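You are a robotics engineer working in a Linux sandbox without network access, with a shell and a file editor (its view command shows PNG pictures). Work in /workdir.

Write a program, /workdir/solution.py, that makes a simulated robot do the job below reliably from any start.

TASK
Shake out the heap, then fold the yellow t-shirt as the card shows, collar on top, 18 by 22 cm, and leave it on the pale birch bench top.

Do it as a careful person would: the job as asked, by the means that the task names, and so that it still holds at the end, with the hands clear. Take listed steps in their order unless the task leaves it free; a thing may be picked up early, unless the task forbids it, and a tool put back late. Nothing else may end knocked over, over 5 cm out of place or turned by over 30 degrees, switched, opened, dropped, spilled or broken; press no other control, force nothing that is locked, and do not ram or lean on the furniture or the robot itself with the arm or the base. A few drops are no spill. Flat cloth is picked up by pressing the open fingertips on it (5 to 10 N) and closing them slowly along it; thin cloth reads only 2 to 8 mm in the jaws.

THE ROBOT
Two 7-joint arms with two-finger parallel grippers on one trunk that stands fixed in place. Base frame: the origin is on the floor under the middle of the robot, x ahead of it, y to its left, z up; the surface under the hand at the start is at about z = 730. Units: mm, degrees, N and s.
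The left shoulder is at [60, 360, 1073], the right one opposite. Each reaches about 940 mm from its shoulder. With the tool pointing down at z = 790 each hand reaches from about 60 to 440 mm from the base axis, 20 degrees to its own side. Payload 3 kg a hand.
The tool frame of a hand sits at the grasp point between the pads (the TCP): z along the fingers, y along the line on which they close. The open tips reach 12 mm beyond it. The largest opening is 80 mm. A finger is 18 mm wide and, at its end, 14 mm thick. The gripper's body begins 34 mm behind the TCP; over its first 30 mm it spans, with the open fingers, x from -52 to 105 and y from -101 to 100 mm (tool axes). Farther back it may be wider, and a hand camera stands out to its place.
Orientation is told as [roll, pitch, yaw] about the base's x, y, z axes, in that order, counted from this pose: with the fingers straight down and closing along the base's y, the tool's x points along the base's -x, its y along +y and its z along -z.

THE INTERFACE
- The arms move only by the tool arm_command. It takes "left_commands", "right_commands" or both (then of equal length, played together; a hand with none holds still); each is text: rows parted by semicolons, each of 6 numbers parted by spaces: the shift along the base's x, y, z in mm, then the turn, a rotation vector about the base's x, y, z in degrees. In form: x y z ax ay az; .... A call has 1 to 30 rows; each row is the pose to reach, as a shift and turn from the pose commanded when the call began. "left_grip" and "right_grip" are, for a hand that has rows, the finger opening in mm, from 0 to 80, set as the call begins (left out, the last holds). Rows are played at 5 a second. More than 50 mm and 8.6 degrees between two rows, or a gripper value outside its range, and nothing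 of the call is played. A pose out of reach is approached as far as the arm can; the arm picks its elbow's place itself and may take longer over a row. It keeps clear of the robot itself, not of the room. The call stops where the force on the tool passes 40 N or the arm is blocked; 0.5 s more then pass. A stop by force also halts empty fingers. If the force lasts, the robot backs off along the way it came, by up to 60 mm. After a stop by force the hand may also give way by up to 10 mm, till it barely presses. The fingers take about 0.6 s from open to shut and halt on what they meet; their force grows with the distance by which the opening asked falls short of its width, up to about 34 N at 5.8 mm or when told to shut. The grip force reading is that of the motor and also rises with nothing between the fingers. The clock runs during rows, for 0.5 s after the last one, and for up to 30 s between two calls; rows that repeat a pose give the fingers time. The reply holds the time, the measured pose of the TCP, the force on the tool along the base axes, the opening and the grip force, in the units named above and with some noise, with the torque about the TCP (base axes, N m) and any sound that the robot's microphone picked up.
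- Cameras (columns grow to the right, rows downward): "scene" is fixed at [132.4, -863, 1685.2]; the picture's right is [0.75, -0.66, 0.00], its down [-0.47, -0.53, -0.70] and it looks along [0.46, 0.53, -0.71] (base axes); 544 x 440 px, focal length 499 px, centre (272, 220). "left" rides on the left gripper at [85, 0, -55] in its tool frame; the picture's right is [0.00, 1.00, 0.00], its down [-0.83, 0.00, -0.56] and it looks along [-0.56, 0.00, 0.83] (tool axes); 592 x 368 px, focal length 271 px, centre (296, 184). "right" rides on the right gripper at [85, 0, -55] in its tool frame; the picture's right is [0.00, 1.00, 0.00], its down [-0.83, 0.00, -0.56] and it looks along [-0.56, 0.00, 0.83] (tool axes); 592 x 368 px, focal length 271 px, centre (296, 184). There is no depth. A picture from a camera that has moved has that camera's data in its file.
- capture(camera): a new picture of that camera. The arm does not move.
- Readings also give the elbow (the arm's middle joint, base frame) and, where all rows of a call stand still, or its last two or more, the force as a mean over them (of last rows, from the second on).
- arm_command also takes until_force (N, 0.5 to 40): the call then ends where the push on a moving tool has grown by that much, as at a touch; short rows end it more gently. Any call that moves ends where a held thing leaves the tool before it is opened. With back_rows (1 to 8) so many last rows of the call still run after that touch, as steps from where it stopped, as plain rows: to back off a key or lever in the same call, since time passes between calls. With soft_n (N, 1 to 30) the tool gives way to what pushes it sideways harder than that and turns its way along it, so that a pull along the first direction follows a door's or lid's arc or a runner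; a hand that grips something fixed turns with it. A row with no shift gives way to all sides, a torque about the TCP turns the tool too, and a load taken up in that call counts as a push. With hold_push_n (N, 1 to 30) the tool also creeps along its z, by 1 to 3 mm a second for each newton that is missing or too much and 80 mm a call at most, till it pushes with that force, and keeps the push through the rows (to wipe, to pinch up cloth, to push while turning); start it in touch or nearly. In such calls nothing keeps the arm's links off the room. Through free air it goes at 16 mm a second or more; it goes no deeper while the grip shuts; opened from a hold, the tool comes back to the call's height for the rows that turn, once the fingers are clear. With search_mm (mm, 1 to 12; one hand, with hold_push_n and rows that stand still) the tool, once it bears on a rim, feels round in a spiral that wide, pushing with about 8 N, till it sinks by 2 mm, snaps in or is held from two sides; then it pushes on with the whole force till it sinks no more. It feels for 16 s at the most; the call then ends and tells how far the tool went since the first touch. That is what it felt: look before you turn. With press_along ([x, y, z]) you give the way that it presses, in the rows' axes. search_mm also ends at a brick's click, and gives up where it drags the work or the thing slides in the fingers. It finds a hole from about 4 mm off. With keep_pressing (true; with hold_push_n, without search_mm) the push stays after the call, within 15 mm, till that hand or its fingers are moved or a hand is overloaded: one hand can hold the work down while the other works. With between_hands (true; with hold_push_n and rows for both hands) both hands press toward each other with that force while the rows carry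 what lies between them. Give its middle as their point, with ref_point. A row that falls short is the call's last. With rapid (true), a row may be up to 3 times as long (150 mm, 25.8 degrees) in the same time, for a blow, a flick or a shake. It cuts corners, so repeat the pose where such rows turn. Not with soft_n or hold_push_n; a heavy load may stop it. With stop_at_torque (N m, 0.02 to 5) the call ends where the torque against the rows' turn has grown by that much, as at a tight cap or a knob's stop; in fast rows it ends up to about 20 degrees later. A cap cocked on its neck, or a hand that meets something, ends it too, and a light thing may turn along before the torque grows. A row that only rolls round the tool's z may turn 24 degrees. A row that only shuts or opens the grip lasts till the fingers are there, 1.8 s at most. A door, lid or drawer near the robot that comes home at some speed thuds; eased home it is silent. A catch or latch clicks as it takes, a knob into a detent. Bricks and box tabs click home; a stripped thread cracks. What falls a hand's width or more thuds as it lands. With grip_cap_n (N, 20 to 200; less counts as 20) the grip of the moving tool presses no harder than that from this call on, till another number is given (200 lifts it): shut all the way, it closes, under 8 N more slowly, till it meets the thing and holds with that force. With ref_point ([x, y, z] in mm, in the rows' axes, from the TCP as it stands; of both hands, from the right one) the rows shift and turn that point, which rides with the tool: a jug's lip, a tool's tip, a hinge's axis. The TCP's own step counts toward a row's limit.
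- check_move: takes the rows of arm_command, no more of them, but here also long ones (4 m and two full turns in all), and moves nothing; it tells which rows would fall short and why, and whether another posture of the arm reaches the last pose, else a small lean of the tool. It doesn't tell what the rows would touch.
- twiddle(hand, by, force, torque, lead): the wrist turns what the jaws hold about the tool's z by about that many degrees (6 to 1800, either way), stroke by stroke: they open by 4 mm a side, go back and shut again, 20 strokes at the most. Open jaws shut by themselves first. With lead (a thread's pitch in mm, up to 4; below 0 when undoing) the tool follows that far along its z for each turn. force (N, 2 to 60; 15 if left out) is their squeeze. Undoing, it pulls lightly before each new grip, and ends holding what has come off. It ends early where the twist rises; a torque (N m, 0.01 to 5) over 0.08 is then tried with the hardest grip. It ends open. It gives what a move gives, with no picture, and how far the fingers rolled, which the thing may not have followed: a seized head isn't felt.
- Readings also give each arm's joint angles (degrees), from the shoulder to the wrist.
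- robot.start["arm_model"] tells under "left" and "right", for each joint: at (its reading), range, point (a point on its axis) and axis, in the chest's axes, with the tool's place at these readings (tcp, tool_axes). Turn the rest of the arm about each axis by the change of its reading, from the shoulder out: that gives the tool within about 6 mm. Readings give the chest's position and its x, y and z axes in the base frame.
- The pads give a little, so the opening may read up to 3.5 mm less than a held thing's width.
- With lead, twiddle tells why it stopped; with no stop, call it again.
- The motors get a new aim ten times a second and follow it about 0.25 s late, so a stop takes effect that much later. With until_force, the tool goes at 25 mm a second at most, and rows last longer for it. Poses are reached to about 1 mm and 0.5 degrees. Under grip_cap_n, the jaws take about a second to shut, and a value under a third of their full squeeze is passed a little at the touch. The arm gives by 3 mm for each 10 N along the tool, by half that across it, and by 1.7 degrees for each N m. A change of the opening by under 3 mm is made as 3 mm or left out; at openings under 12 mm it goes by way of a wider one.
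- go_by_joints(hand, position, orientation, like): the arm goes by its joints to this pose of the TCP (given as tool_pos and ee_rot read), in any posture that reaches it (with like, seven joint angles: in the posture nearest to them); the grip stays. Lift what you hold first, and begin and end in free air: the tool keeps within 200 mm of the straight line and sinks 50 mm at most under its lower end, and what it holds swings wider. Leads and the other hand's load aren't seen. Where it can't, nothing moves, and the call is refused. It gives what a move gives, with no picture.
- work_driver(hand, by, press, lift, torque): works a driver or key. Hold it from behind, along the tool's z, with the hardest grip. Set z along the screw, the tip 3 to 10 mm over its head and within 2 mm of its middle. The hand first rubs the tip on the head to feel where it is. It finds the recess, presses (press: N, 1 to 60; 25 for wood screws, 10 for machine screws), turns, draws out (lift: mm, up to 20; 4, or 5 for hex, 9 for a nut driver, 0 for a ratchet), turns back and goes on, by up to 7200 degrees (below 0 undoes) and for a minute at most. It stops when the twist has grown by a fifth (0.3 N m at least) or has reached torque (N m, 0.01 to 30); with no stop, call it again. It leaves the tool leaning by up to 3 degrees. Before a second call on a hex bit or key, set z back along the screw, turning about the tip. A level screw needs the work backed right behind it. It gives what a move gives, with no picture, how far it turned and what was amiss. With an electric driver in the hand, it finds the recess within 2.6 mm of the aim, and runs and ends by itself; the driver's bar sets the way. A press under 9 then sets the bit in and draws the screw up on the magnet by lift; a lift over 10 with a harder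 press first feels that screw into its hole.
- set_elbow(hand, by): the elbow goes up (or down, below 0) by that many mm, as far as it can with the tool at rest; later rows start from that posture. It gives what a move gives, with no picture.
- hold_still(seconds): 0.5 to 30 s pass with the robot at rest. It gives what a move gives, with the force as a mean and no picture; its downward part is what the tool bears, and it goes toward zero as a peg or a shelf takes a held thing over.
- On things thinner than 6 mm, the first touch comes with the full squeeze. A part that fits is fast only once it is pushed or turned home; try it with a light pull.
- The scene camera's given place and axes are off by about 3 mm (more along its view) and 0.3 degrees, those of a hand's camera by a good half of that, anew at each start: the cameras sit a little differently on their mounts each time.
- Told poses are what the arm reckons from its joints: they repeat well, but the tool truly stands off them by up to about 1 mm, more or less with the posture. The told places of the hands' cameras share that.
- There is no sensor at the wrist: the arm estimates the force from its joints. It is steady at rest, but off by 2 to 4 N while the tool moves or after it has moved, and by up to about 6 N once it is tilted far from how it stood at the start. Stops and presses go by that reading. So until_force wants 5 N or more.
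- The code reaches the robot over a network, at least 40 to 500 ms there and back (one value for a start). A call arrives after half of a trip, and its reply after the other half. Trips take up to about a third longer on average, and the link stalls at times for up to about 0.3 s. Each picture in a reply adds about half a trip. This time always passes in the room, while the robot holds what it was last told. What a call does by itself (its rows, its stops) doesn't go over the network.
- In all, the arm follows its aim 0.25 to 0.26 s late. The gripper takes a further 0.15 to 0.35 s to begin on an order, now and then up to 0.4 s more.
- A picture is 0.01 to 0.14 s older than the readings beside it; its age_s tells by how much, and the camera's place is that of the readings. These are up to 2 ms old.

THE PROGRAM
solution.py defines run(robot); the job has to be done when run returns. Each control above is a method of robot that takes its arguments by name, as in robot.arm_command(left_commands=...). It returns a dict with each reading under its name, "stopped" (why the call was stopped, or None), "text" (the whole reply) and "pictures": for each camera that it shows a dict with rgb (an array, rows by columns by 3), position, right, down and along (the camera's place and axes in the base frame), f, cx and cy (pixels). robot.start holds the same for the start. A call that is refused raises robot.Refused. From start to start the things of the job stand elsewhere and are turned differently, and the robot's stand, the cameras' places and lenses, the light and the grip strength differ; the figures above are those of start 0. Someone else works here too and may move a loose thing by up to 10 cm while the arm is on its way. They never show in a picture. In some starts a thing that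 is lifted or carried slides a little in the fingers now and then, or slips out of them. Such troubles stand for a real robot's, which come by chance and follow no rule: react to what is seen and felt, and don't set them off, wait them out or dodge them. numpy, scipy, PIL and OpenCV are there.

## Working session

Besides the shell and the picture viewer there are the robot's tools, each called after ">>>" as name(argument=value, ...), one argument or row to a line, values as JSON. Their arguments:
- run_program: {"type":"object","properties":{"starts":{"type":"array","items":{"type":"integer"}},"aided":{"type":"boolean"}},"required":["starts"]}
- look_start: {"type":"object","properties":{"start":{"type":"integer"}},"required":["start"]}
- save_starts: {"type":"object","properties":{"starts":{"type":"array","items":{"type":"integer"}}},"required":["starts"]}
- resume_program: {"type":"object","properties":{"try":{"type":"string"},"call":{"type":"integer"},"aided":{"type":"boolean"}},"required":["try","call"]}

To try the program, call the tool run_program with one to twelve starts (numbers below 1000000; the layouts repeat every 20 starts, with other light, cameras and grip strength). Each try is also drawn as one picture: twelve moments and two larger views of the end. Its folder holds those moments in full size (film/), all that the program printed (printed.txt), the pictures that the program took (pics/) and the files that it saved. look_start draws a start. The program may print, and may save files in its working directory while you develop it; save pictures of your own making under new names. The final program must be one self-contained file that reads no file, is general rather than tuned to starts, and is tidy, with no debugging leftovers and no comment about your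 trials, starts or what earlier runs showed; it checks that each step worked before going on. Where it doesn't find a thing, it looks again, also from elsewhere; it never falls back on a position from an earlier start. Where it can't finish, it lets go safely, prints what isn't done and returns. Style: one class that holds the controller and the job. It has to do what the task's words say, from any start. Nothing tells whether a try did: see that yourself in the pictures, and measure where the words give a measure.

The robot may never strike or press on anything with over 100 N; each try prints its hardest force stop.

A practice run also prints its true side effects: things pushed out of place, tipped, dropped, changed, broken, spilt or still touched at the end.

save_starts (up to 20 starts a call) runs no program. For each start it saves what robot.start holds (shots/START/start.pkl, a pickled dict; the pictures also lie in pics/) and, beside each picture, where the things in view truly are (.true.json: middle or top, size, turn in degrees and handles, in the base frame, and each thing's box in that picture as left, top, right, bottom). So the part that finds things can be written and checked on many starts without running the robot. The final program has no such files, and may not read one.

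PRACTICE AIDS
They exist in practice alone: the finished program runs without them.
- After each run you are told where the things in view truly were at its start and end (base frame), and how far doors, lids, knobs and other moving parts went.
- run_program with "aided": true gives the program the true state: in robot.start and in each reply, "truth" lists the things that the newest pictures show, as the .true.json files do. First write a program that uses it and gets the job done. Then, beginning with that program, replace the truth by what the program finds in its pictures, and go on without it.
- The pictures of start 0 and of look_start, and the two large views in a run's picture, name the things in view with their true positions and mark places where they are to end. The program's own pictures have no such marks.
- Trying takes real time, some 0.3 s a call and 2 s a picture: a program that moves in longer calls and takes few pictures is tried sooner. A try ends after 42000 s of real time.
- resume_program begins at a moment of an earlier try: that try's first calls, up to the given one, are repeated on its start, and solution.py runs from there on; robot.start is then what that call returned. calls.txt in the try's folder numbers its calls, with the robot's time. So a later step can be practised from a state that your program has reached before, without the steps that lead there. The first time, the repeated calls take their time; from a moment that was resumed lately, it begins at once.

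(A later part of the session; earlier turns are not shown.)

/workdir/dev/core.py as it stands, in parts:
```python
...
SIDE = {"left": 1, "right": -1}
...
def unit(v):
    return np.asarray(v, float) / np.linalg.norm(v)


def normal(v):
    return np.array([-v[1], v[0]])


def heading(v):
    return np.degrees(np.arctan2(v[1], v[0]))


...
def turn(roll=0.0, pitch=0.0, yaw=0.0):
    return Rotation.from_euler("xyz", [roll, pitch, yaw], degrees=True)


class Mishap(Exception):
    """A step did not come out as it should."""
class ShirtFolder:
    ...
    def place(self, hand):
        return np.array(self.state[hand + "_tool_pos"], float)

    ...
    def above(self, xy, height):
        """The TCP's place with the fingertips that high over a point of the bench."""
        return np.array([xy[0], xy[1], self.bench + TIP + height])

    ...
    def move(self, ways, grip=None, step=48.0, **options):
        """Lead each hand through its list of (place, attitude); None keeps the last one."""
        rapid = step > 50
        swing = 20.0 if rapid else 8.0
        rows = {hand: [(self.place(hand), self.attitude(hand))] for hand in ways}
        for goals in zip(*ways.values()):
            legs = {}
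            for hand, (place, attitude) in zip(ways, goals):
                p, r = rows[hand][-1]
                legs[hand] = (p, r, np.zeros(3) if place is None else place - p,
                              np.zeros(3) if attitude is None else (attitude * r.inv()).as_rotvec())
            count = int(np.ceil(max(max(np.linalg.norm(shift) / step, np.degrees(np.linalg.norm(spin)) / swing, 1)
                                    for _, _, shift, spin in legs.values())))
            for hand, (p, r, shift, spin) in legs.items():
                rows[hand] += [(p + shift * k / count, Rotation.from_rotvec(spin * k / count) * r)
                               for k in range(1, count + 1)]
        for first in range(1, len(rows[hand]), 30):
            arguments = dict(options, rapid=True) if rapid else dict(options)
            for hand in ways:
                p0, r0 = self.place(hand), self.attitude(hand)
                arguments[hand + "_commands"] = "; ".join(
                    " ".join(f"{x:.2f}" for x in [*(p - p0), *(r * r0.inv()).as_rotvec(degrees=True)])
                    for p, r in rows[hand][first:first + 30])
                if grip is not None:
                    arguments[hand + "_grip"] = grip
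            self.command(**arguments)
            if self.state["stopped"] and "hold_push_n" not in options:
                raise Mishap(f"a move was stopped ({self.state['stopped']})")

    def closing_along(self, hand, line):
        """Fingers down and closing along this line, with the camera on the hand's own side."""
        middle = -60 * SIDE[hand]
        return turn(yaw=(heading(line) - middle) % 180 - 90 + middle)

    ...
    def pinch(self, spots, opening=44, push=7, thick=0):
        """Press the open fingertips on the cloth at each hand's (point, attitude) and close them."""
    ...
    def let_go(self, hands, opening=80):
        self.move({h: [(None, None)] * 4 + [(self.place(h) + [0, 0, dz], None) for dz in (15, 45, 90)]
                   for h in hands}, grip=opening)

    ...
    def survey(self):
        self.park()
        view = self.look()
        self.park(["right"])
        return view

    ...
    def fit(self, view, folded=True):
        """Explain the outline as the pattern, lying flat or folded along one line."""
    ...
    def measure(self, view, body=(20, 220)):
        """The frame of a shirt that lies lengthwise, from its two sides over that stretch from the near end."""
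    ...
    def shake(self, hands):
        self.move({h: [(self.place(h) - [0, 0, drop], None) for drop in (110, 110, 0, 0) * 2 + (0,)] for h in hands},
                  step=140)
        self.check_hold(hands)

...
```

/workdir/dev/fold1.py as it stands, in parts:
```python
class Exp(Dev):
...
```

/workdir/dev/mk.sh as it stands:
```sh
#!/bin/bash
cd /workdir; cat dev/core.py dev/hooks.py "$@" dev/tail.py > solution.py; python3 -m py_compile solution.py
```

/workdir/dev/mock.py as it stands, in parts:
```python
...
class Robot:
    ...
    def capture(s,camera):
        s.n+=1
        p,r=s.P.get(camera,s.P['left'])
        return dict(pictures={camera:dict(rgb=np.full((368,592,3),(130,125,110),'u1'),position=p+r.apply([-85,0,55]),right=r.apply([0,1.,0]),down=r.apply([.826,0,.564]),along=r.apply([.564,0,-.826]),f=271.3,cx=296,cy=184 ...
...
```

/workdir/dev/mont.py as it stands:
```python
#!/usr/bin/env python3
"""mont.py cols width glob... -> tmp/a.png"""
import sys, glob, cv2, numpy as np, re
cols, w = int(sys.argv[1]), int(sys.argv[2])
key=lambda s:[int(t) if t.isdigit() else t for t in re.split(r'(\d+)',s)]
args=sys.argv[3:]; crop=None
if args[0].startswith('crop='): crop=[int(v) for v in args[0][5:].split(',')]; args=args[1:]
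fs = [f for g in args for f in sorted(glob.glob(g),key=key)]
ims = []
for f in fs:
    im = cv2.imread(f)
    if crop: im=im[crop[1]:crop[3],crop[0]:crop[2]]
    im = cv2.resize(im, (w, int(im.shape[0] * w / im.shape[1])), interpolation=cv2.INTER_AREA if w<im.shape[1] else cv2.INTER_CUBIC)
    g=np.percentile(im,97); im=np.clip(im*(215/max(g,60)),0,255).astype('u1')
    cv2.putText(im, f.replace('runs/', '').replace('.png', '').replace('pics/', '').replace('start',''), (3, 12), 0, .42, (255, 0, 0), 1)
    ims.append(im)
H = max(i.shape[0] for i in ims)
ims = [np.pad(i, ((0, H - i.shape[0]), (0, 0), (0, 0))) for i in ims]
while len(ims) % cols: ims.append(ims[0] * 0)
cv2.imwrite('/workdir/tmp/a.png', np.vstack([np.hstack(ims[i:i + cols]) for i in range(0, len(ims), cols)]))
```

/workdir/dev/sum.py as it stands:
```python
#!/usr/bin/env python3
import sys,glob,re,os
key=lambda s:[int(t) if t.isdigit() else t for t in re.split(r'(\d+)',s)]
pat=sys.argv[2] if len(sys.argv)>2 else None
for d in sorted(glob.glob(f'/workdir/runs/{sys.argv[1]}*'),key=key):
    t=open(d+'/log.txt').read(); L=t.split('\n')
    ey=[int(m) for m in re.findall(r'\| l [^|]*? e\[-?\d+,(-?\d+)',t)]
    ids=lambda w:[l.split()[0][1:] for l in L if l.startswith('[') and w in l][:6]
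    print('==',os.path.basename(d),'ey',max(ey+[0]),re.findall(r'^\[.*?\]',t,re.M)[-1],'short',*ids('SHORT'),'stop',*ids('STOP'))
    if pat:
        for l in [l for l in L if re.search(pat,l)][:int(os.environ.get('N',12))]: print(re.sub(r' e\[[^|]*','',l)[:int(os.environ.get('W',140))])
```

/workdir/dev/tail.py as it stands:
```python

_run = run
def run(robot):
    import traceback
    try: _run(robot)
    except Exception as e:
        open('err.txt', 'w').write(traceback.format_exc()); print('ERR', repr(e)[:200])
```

View /workdir/tmp/a.png

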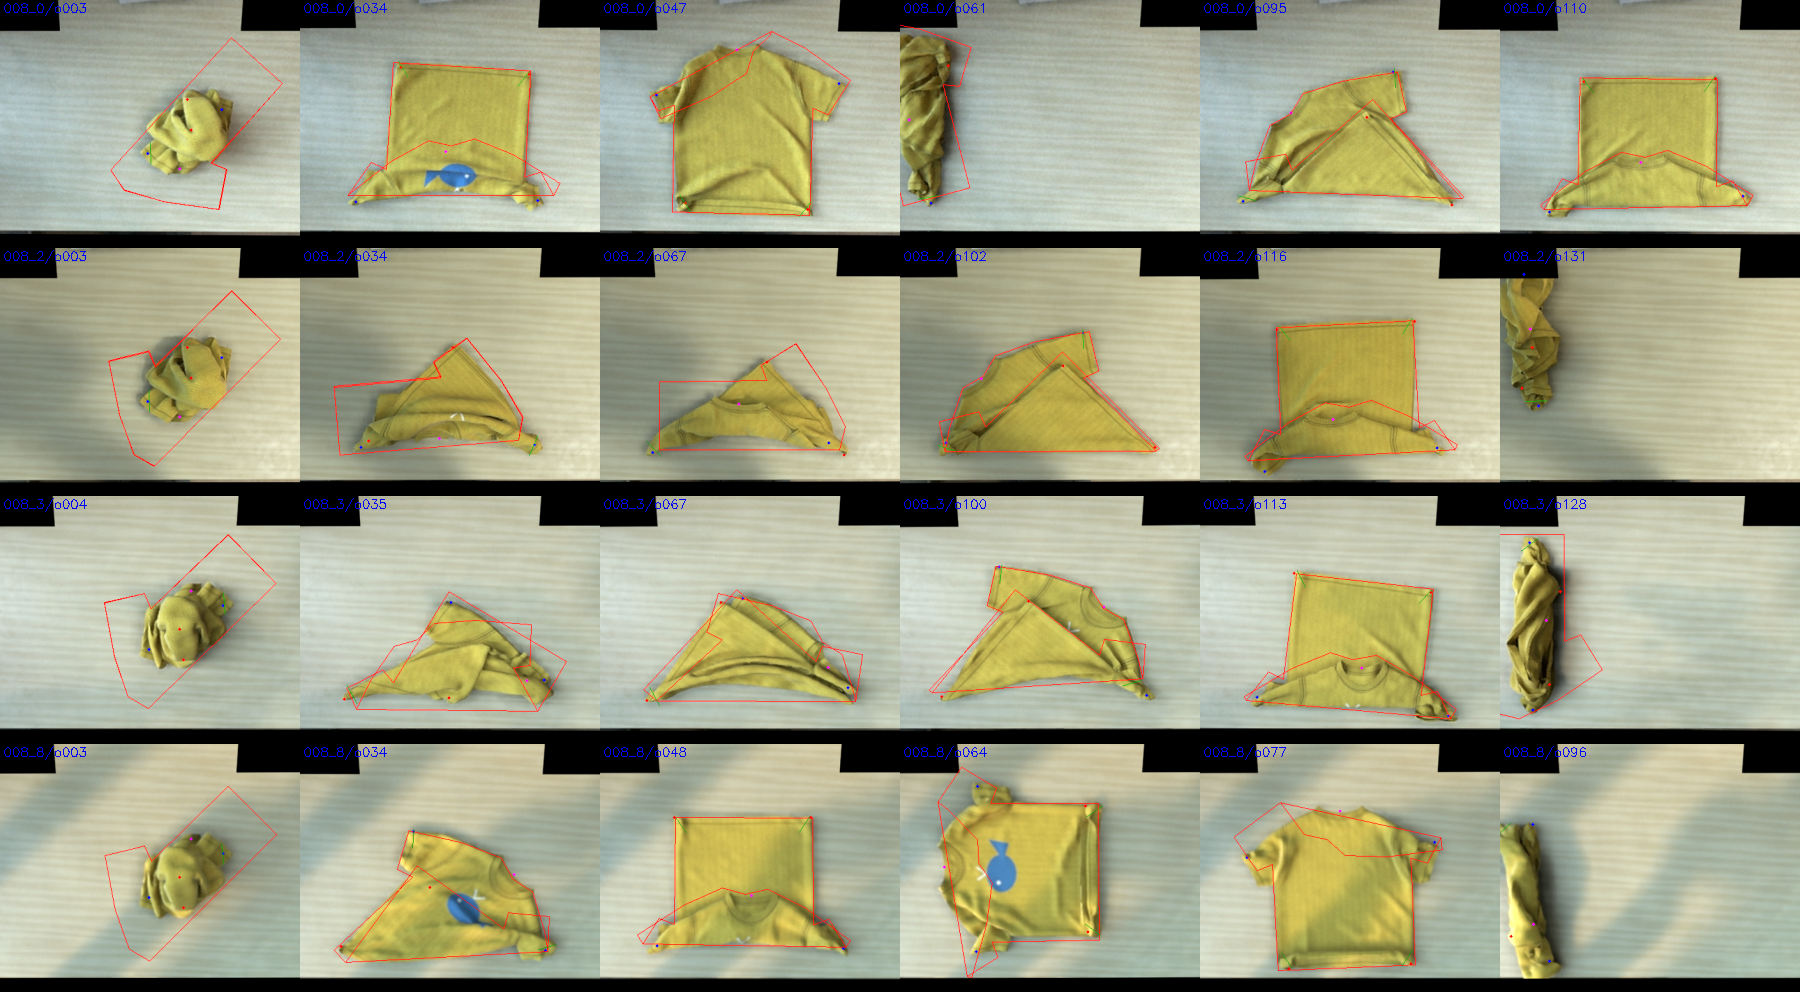

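```bash
cd /workdir
python3 - <<'EOF'
s=open('dev/core.py').read()
s=s.replace('''            if self.state["stopped"] and "hold_push_n" not in options:
                raise Mishap(f"a move was stopped ({self.state['stopped']})")
''','''            if "hold_push_n" in options:
                continue
            if self.state["stopped"]:
                raise Mishap(f"a move was stopped: {self.state['stopped']}")
            if any(np.linalg.norm(self.place(h) - rows[h][:first + 30][-1][0]) > 25 for h in ways):
                raise Mishap("a move fell short")
''')
open('dev/core.py','w').write(s)
EOF
cat > dev/e1.py <<'EOF'

def edge_along(view, p, d):
    """last cloth point from p along d"""
    q = view.points - p
    m = abs(q @ normal(d)) < 4
    return p + d * (q[m] @ d).max()

def shoulder_relay(b, view, u=140, w=30, stretch=6):
    fr = b.measure(view, (60, 220))
    spots = {}
    for h, s in SIDE.items():
        out = unit(fr.along + 0.45 * s * normal(fr.along))
        e = edge_along(view, fr.at(s * (u - 35), 310), out)
        spots[h] = (e - 14 * out, b.closing_along(h, out))
        spots[h] = (spots[h][0], turn(yaw=heading(out) - 90 * s))
    b.pinch(spots, w)
    half = np.linalg.norm(spots['left'][0] - spots['right'][0]) / 2
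    R = {h: turn(yaw=-66 * s) for h, s in SIDE.items()}
    W = lambda pts, **k: b.move({h: [(b.above((x, s * (half + e)), z), R[h]) for x, z, e in pts] for h, s in SIDE.items()}, **k)
    W([(620, 150, 0), (480, 360, 3), (330, 500, stretch)], step=90)
    b.shake(SIDE)
    b.robot.capture(camera='scene')
    W([(270, 430, stretch), (290, 390, stretch), (480, 200, stretch), (650, 35, stretch), (675, 8, 2), (682, 4, 0)], step=35)
    b.let_go(SIDE, 50)

def run(robot):
    b = Exp(robot)
    view = b.survey()
    shoulder_relay(b, view)
    view = b.survey()
    b.fit(view)
EOF
dev/mk.sh dev/fold1.py dev/e1.py; sed -n 46,49p runs/008_start0/calls.txt
```

```text
46 104.6 s arm_command
47 104.8 s capture
48 106.9 s arm_command
49 110.4 s arm_command
```

>>> resume_program(
  try="008_start0",
  call=48,
  aided=true,
)

```text
start 0: the program ran to its end; ended at 141 s after 17 calls; force stops 0; side effects: none; picture: runs/009_start0/film.png
truly, at the start (base frame, mm): pale birch bench top top [650.0, -30.0, 730.0], turned -90.0 degrees; yellow t-shirt middle [487.0, -99.0, 762.0], its own corners (two of the hem, then the upper outer ends) [[566.0, -95.0, 731.0], [494.0, -104.0, 731.0], [438.0, -1.0, 731.0], [542.0, -176.0, 731.0]], the middle of its top edge [403.0, -77.0, 735.0], 21% lying open; folding card middle [905.0, -131.0, 863.0], turned -84.0 degrees
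truly, at the end (base frame, mm): pale birch bench top top [650.0, -30.0, 730.0], turned -90.0 degrees; yellow t-shirt middle [520.0, 3.0, 735.0], its own corners (two of the hem, then the upper outer ends) [[304.0, -149.0, 741.0], [296.0, 150.0, 742.0], [584.0, 172.0, 739.0], [623.0, -154.0, 734.0]], the middle of its top edge [720.0, 14.0, 732.0], 88% lying open
truly, parts that move: sash of the big window turns from 0 (shut) to 80 (open) degrees: 0 at the start, 0 to 0 on the way, 0 at the end
```

```bash
cd /workdir; ls runs | tail -1; N=30 dev/sum.py 009 'pinch|lambda|LOOK|FIT'; tail -3 runs/009*/calls.txt; dev/mont.py 2 600 crop=130,0,600,390 'runs/009*/o*.png'
```

```text
009_start0
== 009_start0 ey 368 [17 122s t=141.1] short stop
  LOOK 3 top 763.0 open 0.86 [[307, -142, 741], [322, 145, 745], [577, 213, 738], [604, -216, 733]] [683.0, 24.0, 732.0]
[5 5s t=115.5] pinch<pinch  | l [640,132,793] [0,0,-66] F-0.4 w29.8| r [642,-110,793] [0,0,66] F0.6 w29.8
[6 9s t=116.7] pinch<pinch  | l [641,131,746] [0,0,-66] F1.5 w29.8| r [642,-112,748] [0,0,66] F0.4 w29.8
[7 18s t=118.2] pinch<pinch  | l [641,131,744] [0,0,-66] F5.2 w29.8| r [642,-111,744] [0,0,66] F6.0 w29.8
[8 26s t=119.6] pinch<pinch  | l [642,130,744] [0,0,-66] F7.0 w2.4| r [642,-111,745] [0,0,66] F6.1 w2.2
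[9 42s t=122.1] <lambda><shoulder_relay  | l [328,128,1238] [0,0,-66] F0.5 w2.4| r [329,-128,1240] [0,0,66] F-1.0 w2.2
[12 98s t=131.2] <lambda><shoulder_relay  | l [682,121,747] [0,0,-66] F1.4 w2.4| r [682,-121,747] [0,0,66] F0.6 w2.2
  LOOK 16 top 758.0 open 0.88 [[304, -149, 741], [296, 150, 742], [584, 172, 739], [623, -154, 734]] [720.0, 14.0, 732.0]
  FIT 17 0.083 0.141 motif 0
63 138.8 s arm_command
64 139.1 s capture
65 141.1 s arm_command
```

View /workdir/tmp/a.png

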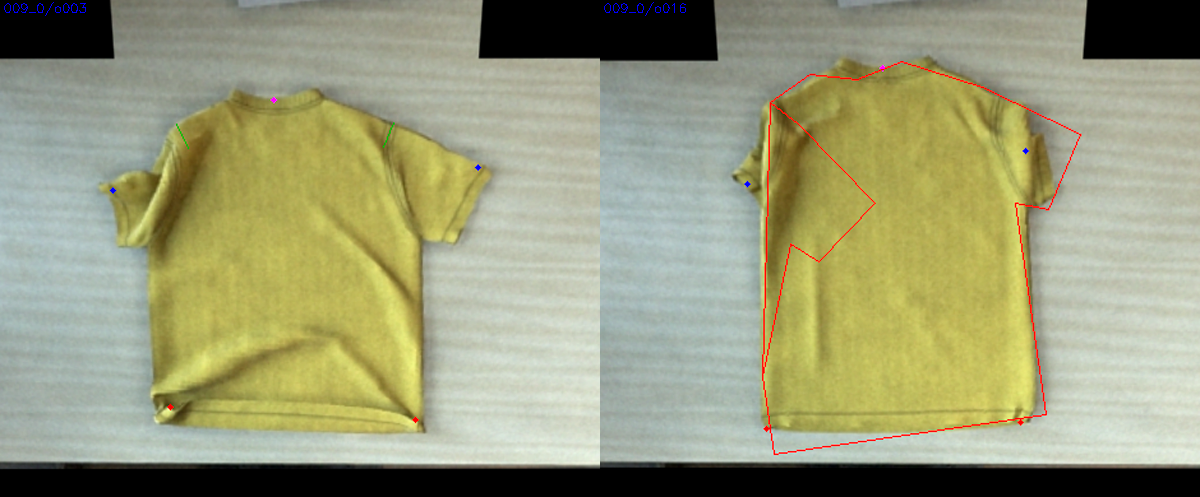

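```bash
cd /workdir; ls dev runs | head -80; wc -l dev/*.py
```

```text
dev:
base.py
core.py
dry.py
e1.py
fits.py
fold1.py
hooks.py
mk.sh
mock.py
mont.py
r1.py
sum.py
t1.py
t2.py
t3.py
tail.py

runs:
002_start0
003_start0
003_start1
003_start3
003_start6
004_start0
004_start1
004_start3
004_start6
005_start1
005_start2
006_start1
007_start1
007_start2
008_start0
008_start1
008_start2
008_start3
008_start5
008_start6
008_start7
008_start8
009_start0
  125 dev/base.py
  406 dev/core.py
   25 dev/dry.py
   31 dev/e1.py
    9 dev/fits.py
   56 dev/fold1.py
   63 dev/hooks.py
   53 dev/mock.py
   20 dev/mont.py
    2 dev/r1.py
   11 dev/sum.py
   21 dev/t1.py
   45 dev/t2.py
    9 dev/t3.py
    7 dev/tail.py
  883 total
```

```bash
cd /workdir; cat dev/core.py
```

```text
"""Shake out a heaped t-shirt, spread it face down, fold it as the card shows and turn it over."""
from types import SimpleNamespace

import cv2
import numpy as np
from scipy import ndimage, optimize
from scipy.spatial.transform import Rotation

SIDE = {"left": 1, "right": -1}
OTHER = {"left": "right", "right": "left"}

# One half of the shirt's pattern in mm: (out from the middle, up from the hem).
HEM, ARMPIT, CUFF_LOW, CUFF_TOP = (161, 0), (163, 252), (200, 238), (250, 320)
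SHOULDER, NECK, NAPE = (143, 393), (54, 436), (0, 422)
HALF = [HEM, ARMPIT, CUFF_LOW, CUFF_TOP, SHOULDER, NECK]
PATTERN = np.array(HALF + [NAPE] + [(-u, v) for u, v in HALF[::-1]], float)

# The map is the bench seen from above: rows run toward the robot, columns to its right.
MAP_CORNER = np.array([800.0, 540.0])
MAP_SHAPE = (390, 760)
MAP_STEP = 1.5

TIP = 13.0  # from the TCP to where the fingertips bear


def unit(v):
    return np.asarray(v, float) / np.linalg.norm(v)


def normal(v):
    return np.array([-v[1], v[0]])


def heading(v):
    return np.degrees(np.arctan2(v[1], v[0]))


def direction(degrees):
    return np.array([np.cos(np.radians(degrees)), np.sin(np.radians(degrees))])


def turn(roll=0.0, pitch=0.0, yaw=0.0):
    return Rotation.from_euler("xyz", [roll, pitch, yaw], degrees=True)


class Mishap(Exception):
    """A step did not come out as it should."""


class ShirtFolder:
    def __init__(self, robot):
        self.robot = robot
        self.state = robot.start
        self.bench = 730.0

    # ------------------------------------------------------------------ moving

    def place(self, hand):
        return np.array(self.state[hand + "_tool_pos"], float)

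    def attitude(self, hand):
        return turn(*self.state[hand + "_ee_rot"])

    def above(self, xy, height):
        """The TCP's place with the fingertips that high over a point of the bench."""
        return np.array([xy[0], xy[1], self.bench + TIP + height])

    def command(self, **arguments):
        self.state = self.robot.arm_command(**arguments)

    def move(self, ways, grip=None, step=48.0, **options):
        """Lead each hand through its list of (place, attitude); None keeps the last one."""
        rapid = step > 50
        swing = 20.0 if rapid else 8.0
        rows = {hand: [(self.place(hand), self.attitude(hand))] for hand in ways}
        for goals in zip(*ways.values()):
            legs = {}
            for hand, (place, attitude) in zip(ways, goals):
                p, r = rows[hand][-1]
                legs[hand] = (p, r, np.zeros(3) if place is None else place - p,
                              np.zeros(3) if attitude is None else (attitude * r.inv()).as_rotvec())
            count = int(np.ceil(max(max(np.linalg.norm(shift) / step, np.degrees(np.linalg.norm(spin)) / swing, 1)
                                    for _, _, shift, spin in legs.values())))
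            for hand, (p, r, shift, spin) in legs.items():
                rows[hand] += [(p + shift * k / count, Rotation.from_rotvec(spin * k / count) * r)
                               for k in range(1, count + 1)]
        for first in range(1, len(rows[hand]), 30):
            arguments = dict(options, rapid=True) if rapid else dict(options)
            for hand in ways:
                p0, r0 = self.place(hand), self.attitude(hand)
                arguments[hand + "_commands"] = "; ".join(
                    " ".join(f"{x:.2f}" for x in [*(p - p0), *(r * r0.inv()).as_rotvec(degrees=True)])
                    for p, r in rows[hand][first:first + 30])
                if grip is not None:
                    arguments[hand + "_grip"] = grip
            self.command(**arguments)
            if "hold_push_n" in options:
                continue
            if self.state["stopped"]:
                raise Mishap(f"a move was stopped: {self.state['stopped']}")
            if any(np.linalg.norm(self.place(h) - rows[h][:first + 30][-1][0]) > 25 for h in ways):
                raise Mishap("a move fell short")

    def closing_along(self, hand, line):
        """Fingers down and closing along this line, with the camera on the hand's own side."""
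        middle = -60 * SIDE[hand]
        return turn(yaw=(heading(line) - middle) % 180 - 90 + middle)

    @staticmethod
    def near_first(places):
        """The hands in groups that may move together: one behind the other, they go in turn."""
        hands = sorted(places, key=lambda hand: places[hand][0])
        return [[hand] for hand in hands] if places[hands[-1]][0] - places[hands[0]][0] > 150 else [hands]

    def pinch(self, spots, opening=44, push=7, thick=0):
        """Press the open fingertips on the cloth at each hand's (point, attitude) and close them."""
        for group in self.near_first({h: p for h, (p, _) in spots.items()}):
            self.move({h: [(self.above(spots[h][0], height), spots[h][1]) for height in (130, 50)] for h in group},
                      grip=opening, step=100)
        self.move({h: [(self.above(p, 14 + thick), r), (self.above(p, 4 + thick), r)] for h, (p, r) in spots.items()})
        for _ in range(4):
            self.move({h: [(None, None)] * 4 for h in spots}, hold_push_n=push)
            if all(self.state[h + "_wrist_force"][2] > 0.55 * push for h in spots):
                break
        self.move({h: [(None, None)] for h in spots}, grip=0, hold_push_n=push)
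        if self.state["stopped"]:
            self.move({h: [(None, None)] for h in spots}, grip=0)
        self.check_hold(spots)

    def check_hold(self, hands):
        for hand in hands:
            if self.state[hand + "_width"] < 0.8:
                raise Mishap(f"the {hand} hand holds no cloth")

    def let_go(self, hands, opening=80):
        self.move({h: [(None, None)] * 4 + [(self.place(h) + [0, 0, dz], None) for dz in (15, 45, 90)]
                   for h in hands}, grip=opening)

    # ------------------------------------------------------------------ seeing

    @staticmethod
    def to_bench(cells):
        return MAP_CORNER - np.asarray(cells, float) * MAP_STEP

    def viewpoint(self, x, y, height):
        """The pose that has the hand's camera look down from there, past its fingers."""
        attitude = turn(pitch=23)
        return np.array([x, y, self.bench + height]) - attitude.apply([-85, 0, 55]), attitude

    @staticmethod
    def project(picture, points):
        rays = points - picture["position"]
        scale = picture["f"] / np.maximum(rays @ picture["along"], 1)
        return (np.float32(picture["cx"] - 0.5 + scale * (rays @ picture["right"])),
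                np.float32(picture["cy"] - 0.5 + scale * (rays @ picture["down"])))

    def photograph(self, hand):
        """A picture from a hand's camera, blackened where its open fingers hide the bench."""
        picture = dict(self.robot.capture(camera=hand)["pictures"][hand])
        tips = self.place(hand) + self.attitude(hand).apply([[-12, -35, -15], [-12, 35, -15]])
        columns, rows = np.int32(self.project(picture, tips))
        picture["rgb"] = np.maximum(picture["rgb"], 1)
        picture["rgb"][rows[0]:, :columns[0]] = 0
        picture["rgb"][rows[1]:, columns[1]:] = 0
        return picture

    def rectify(self, picture, height):
        """The picture drawn on the map, for things that high over the bench, and where it is valid."""
        points = np.dstack([self.to_bench(np.moveaxis(np.indices(MAP_SHAPE), 0, -1)),
                            np.full(MAP_SHAPE, self.bench + height)])
        columns, rows = self.project(picture, points)
        valid = cv2.remap(np.float32(picture["rgb"][..., 0] > 0), columns, rows, cv2.INTER_LINEAR) > 0.999
        return cv2.remap(np.float32(picture["rgb"]), columns, rows, cv2.INTER_LINEAR), valid

    def segment(self, image, valid):
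        red, green, blue = np.moveaxis(np.log(cv2.GaussianBlur(image, (0, 0), 0.7) + 4), -1, 0)
        yellowness = np.minimum(red, green) - blue
        blueness = blue - red
        yellow = ndimage.binary_opening(valid & (yellowness > np.median(yellowness[valid]) + 0.3), np.ones((3, 3)))
        labels, count = ndimage.label(yellow)
        cloth = labels == 1 + np.argmax(np.bincount(labels.ravel(), minlength=2)[1:])
        motif = ndimage.binary_opening(valid & (blueness > np.median(blueness[valid]) + 0.75), np.ones((3, 3)))
        motif &= ndimage.distance_transform_edt(~cloth) * MAP_STEP < 40
        seam = ndimage.binary_closing(cloth | motif, iterations=3) & ndimage.binary_dilation(motif, iterations=4)
        cloth = ndimage.binary_fill_holes(cloth | seam)
        return SimpleNamespace(image=image, valid=valid, cloth=cloth,
                               points=self.to_bench(np.argwhere(cloth)), motif=self.to_bench(np.argwhere(motif)))

    def park(self, hands=tuple(SIDE)):
        """Take empty hands up and aside, and bring an elbow that has drifted back upright."""
        poses = {h: (self.above((470, 330 * SIDE[h]), 400), turn(yaw=-30 * SIDE[h])) for h in hands}
        for group in self.near_first({h: self.place(h) for h in hands})[::-1]:
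            self.move({h: [poses[h]] for h in group}, grip=80, step=100)
        for hand, (place, attitude) in poses.items():
            joints = self.state[hand + "_joint angles"]
            if abs(joints[2]) > 12 or abs(joints[4]) > 6:
                self.state = self.robot.go_by_joints(
                    hand=hand, position=place.tolist(), orientation=attitude.as_euler("xyz", degrees=True).tolist(),
                    like=[4, joints[1], 0, joints[3], 0, joints[5], -26])

    def look(self, hand="right", x=490, y=0, height=570):
        """Map the shirt from above."""
        self.move({hand: [self.viewpoint(x, y, height)]}, grip=80, step=110)
        return self.segment(*self.rectify(self.photograph(hand), 3))

    def survey(self):
        self.park()
        view = self.look()
        self.park(["right"])
        return view

    @staticmethod
    def fold_pattern(angle, offset):
        """The pattern folded along a line: the part that stays and the part that is turned over."""
        across = direction(angle)
        beyond = (PATTERN - PATTERN.mean(0)) @ across - offset
        stays, turned = [], []
        for p, q, a, b in zip(PATTERN, np.roll(PATTERN, -1, 0), beyond, np.roll(beyond, -1)):
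            if a > 0:
                turned.append(p - 2 * a * across)
            else:
                stays.append(p)
            if (a > 0) != (b > 0):
                stays.append(p + (q - p) * a / (a - b))
                turned.append(stays[-1])
        return [np.array(part) for part in (stays, turned) if part]

    def fit(self, view, folded=True):
        """Explain the outline as the pattern, lying flat or folded along one line."""
        shrink = 3
        target = cv2.resize(np.uint8(view.cloth[:, :-1]) * 255, None, fx=1 / shrink, fy=1 / shrink,
                            interpolation=cv2.INTER_AREA)
        target = cv2.blur(target, (3, 3))

        def lay(points, x, y, yaw):
            return np.array([x, y]) + points @ np.array([-normal(direction(yaw)), direction(yaw)])

        def draw(parts, *pose):
            canvas = np.zeros_like(target)
            for part in parts:
                cells = ((MAP_CORNER - lay(part, *pose)) / MAP_STEP - (shrink - 1) / 2) / shrink
                cv2.fillPoly(canvas, [np.int32(np.round(cells[:, ::-1] * 16))], 255, cv2.LINE_8, 4)
            return canvas

        def misfit(parts, *pose):
            return cv2.norm(cv2.blur(draw(parts, *pose), (3, 3)), target, cv2.NORM_L1) / total

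        total = max(float(target.sum()), 1.0)
        folds = [(0, 400)]
        if folded:
            folds += [(angle, offset) for angle in range(0, 360, 15) for offset in (0, 40, 80, 130)]
        guesses = []
        for fold in folds:
            parts = self.fold_pattern(*fold)
            home = self.to_bench(np.array(MAP_SHAPE) / 2) - lay(np.vstack(parts).mean(0), 0, 0, 90)
            middle = self.to_bench(np.argwhere(draw(parts, *home, 90)).mean(0) * shrink + 1) - home
            poses = [(*(view.points.mean(0) - lay(middle, 0, 0, yaw)), yaw) for yaw in range(0, 360, 15)]
            guesses.append(min((misfit(parts, *pose), pose + fold) for pose in poses))
        results = [optimize.minimize(lambda q: misfit(self.fold_pattern(*q[3:]), *q[:3]), guess, method="Nelder-Mead",
                                     options={"initial_simplex": guess + np.vstack([np.zeros(5), np.diag([15, 15, 6, 6, 15])]),
                                              "xatol": 0.3, "fatol": 1e-3, "maxfev": 300})
                   for _, guess in guesses[:1] + sorted(guesses[1:])[:8]]
        best = min(results, key=lambda result: result.fun)
        pose, (angle, offset) = best.x[:3], best.x[3:]
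        parts = [np.float32(lay(part, *pose)) for part in self.fold_pattern(angle, offset)]

        def locate(point):
            """Where a point of the pattern lies, whether it is turned over and how clear it is of other layers."""
            beyond = max((point - PATTERN.mean(0)) @ direction(angle) - offset, 0)
            place = lay(point - 2 * beyond * direction(angle), *pose)
            others = parts[:1] if beyond else parts[1:]
            return SimpleNamespace(place=place, turned=beyond > 0, clear=min(
                [-cv2.pointPolygonTest(part, tuple(place), True) for part in others], default=np.inf))

        return SimpleNamespace(misfit=best.fun, flat_misfit=results[0].fun, parts=parts, locate=locate, q=best.x)

    @staticmethod
    def tip_near(view, guess, outward, radius=60):
        """The point of the cloth near the guess that stands out farthest that way."""
        distance = np.linalg.norm(view.points - guess, axis=1)
        near = view.points[distance < distance.min() + radius]
        return near[np.argmax(near @ outward)]

    @staticmethod
    def inside_tip(view, tip, depth=20):
        near = view.points[np.linalg.norm(view.points - tip, axis=1) < 40]
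        return tip + depth * unit(near.mean(0) - tip)

    def measure(self, view, body=(20, 220)):
        """The frame of a shirt that lies lengthwise, from its two sides over that stretch from the near end."""
        along = np.array([1.0, 0.0])
        for _ in range(3):
            u, v = view.points @ normal(along), view.points @ along
            near = np.percentile(v, 0.5) - 1
            levels = near + np.arange(*body, 5)
            sides = np.array([[u[abs(v - level) < 2].min(), u[abs(v - level) < 2].max()] for level in levels])
            slope = np.polyfit(levels, sides.mean(1), 1)[0]
            middle = np.median(sides.mean(1))
            origin = near * along + middle * normal(along)
            frame = SimpleNamespace(origin=origin, along=along, u=u - middle, v=v - near, sides=sides - middle)
            along = unit(along + slope * normal(along))
        frame.at = lambda u, v: frame.origin + u * normal(frame.along) + v * frame.along
        return frame

    # ------------------------------------------------------------------ shaking out and spreading

    def reaching(self, hand, place, attitude):
        """That pose, with the fingers leant outward as far as the arm needs to get there."""
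        offset = np.array(place, float) - [60, 360 * SIDE[hand], 1073]
        for lean in np.radians(np.arange(0, 61, 3)):
            wrist = (np.linalg.norm(offset[:2]) - 207 * np.sin(lean) - 88 * np.cos(lean),
                     offset[2] + 207 * np.cos(lean) - 88 * np.sin(lean))
            if np.hypot(*wrist) < 695:
                break
        axis = np.append(-normal(unit(offset[:2])), 0)
        return np.array(place, float), Rotation.from_rotvec(lean * axis) * attitude

    def shake(self, hands):
        self.move({h: [(self.place(h) - [0, 0, drop], None) for drop in (110, 110, 0, 0) * 2 + (0,)] for h in hands},
                  step=140)
        self.check_hold(hands)

    def trail(self, hand):
        """Lift the shirt with one hand, shake it and draw it out on the bench toward that hand's side."""
        side = SIDE[hand]
        grasp = turn(yaw=-90 * side)
        top = self.above((480, -60 * side), 610)
        self.move({hand: [self.reaching(hand, top, grasp)], OTHER[hand]: [self.viewpoint(440, -360 * side, 520)]}, step=80)
        self.shake([hand])
        self.move({hand: [self.reaching(hand, self.above((480, y * side), height), grasp)
                          for y, height in ((-110, 530), (130, 270), (380, 60))]})
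        self.check_hold([hand])

    def lay_down(self, drop, start=(740, 0), end=(300, 0)):
        """Lift the shirt, which hangs that far, between both hands, shake it and draw it onto the bench."""
        start, end = np.array(start, float), np.array(end, float)
        left, right = self.place("left")[:2], self.place("right")[:2]
        half = np.linalg.norm(left - right) / 2

        def hold(middle, height, yaw):
            return {h: self.reaching(h, self.above(middle + s * half * direction(yaw + 90), height), turn(yaw=yaw - 55 * s))
                    for h, s in SIDE.items()}

        def both(holds, **options):
            self.move({h: [poses[h] for poses in holds] for h in SIDE}, **options)

        first, last = heading(-normal(left - right)), heading(start - end)
        middle = (left + right) / 2
        both([hold(middle + (start - middle) * k * k, (drop + 110) * k, first + (last - first) * k)
              for k in np.linspace(0.1, 1, 7)], step=100)
        self.shake(SIDE)
        both([hold(start + (end - start) * k, 20 + drop * (1 - k), last) for k in np.linspace(0, 1, 15)]
             + [hold(end, 6, last)])
        self.check_hold(SIDE)
        self.let_go(SIDE, 60)

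    def shake_out(self, view):
        """Hand the shirt over, each time to the point that hung lowest, and lay it out between the last two."""
        middle = view.points.mean(0)
        tip = view.points[np.argmax(np.linalg.norm((view.points - middle) * [0.8, 1], axis=1))]
        hand = "left" if tip[1] > 0 else "right"
        for passes_left in (2, 1, 0):
            spot = self.inside_tip(view, tip)
            self.pinch({hand: (spot, self.closing_along(hand, normal(tip - spot)))}, opening=50)
            if not passes_left:
                break
            if self.state[OTHER[hand] + "_width"] < 20:
                self.let_go([OTHER[hand]])
            self.trail(hand)
            view = self.look(OTHER[hand], 480, -30 * SIDE[hand], 540)
            tip = view.points[np.argmax(np.linalg.norm(view.points - self.place(hand)[:2], axis=1))]
            hand = OTHER[hand]
        self.lay_down(340, start=(690, 0), end=(330, 0))

    def take_pair(self, left, right, opening=44):
        yaw = heading(-normal(left - right))
        self.pinch({"left": (left, turn(yaw=yaw - 55)), "right": (right, turn(yaw=yaw + 55))}, opening)

    def spread(self):
        """Work the shirt until it lies open and face down, with the collar away from the robot."""
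        for _ in range(12):
            view = self.survey()
            lie = self.fit(view)
            hems, cuffs = ([lie.locate(np.array(point) * [s, 1]) for s in (1, -1)] for point in (HEM, CUFF_TOP))
            flat, face_up = lie.flat_misfit < 0.1, len(view.motif) * MAP_STEP ** 2 > 2500
            if lie.misfit > 0.25:
                self.shake_out(view)
            elif min(hem.clear for hem in hems) > 40 and hems[0].turned == hems[1].turned:
                middle = (hems[0].place + hems[1].place) / 2
                up = unit(view.points.mean(0) - middle)
                if flat and not face_up and abs(heading(up)) < 8 and np.linalg.norm(middle - (290, 0)) < 40:
                    return view
                corners = [self.tip_near(view, middle + s * HEM[0] * normal(up), s * normal(up) - up) for s in (1, -1)]
                left, right = [self.inside_tip(view, corner) for corner in corners[::-1 if face_up else 1]]
                if (flat or face_up) and unit(left - right)[1] > -0.25:
                    self.take_pair(left, right)
                    self.lay_down(420)
                else:
                    self.take_pair(*sorted((left, right), key=lambda p: -p[1]))
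                    self.lay_down(420, start=(490, 270), end=(505, -100))
            else:
                middle = view.points.mean(0)
                tips = [self.tip_near(view, cuff.place, cuff.place - middle) for cuff in cuffs]
                self.take_pair(*sorted((self.inside_tip(view, tip) for tip in tips), key=lambda p: -p[1]))
                self.lay_down(340, start=(690, 0), end=(320, 0))
        raise Mishap("the shirt would not lie open")
```

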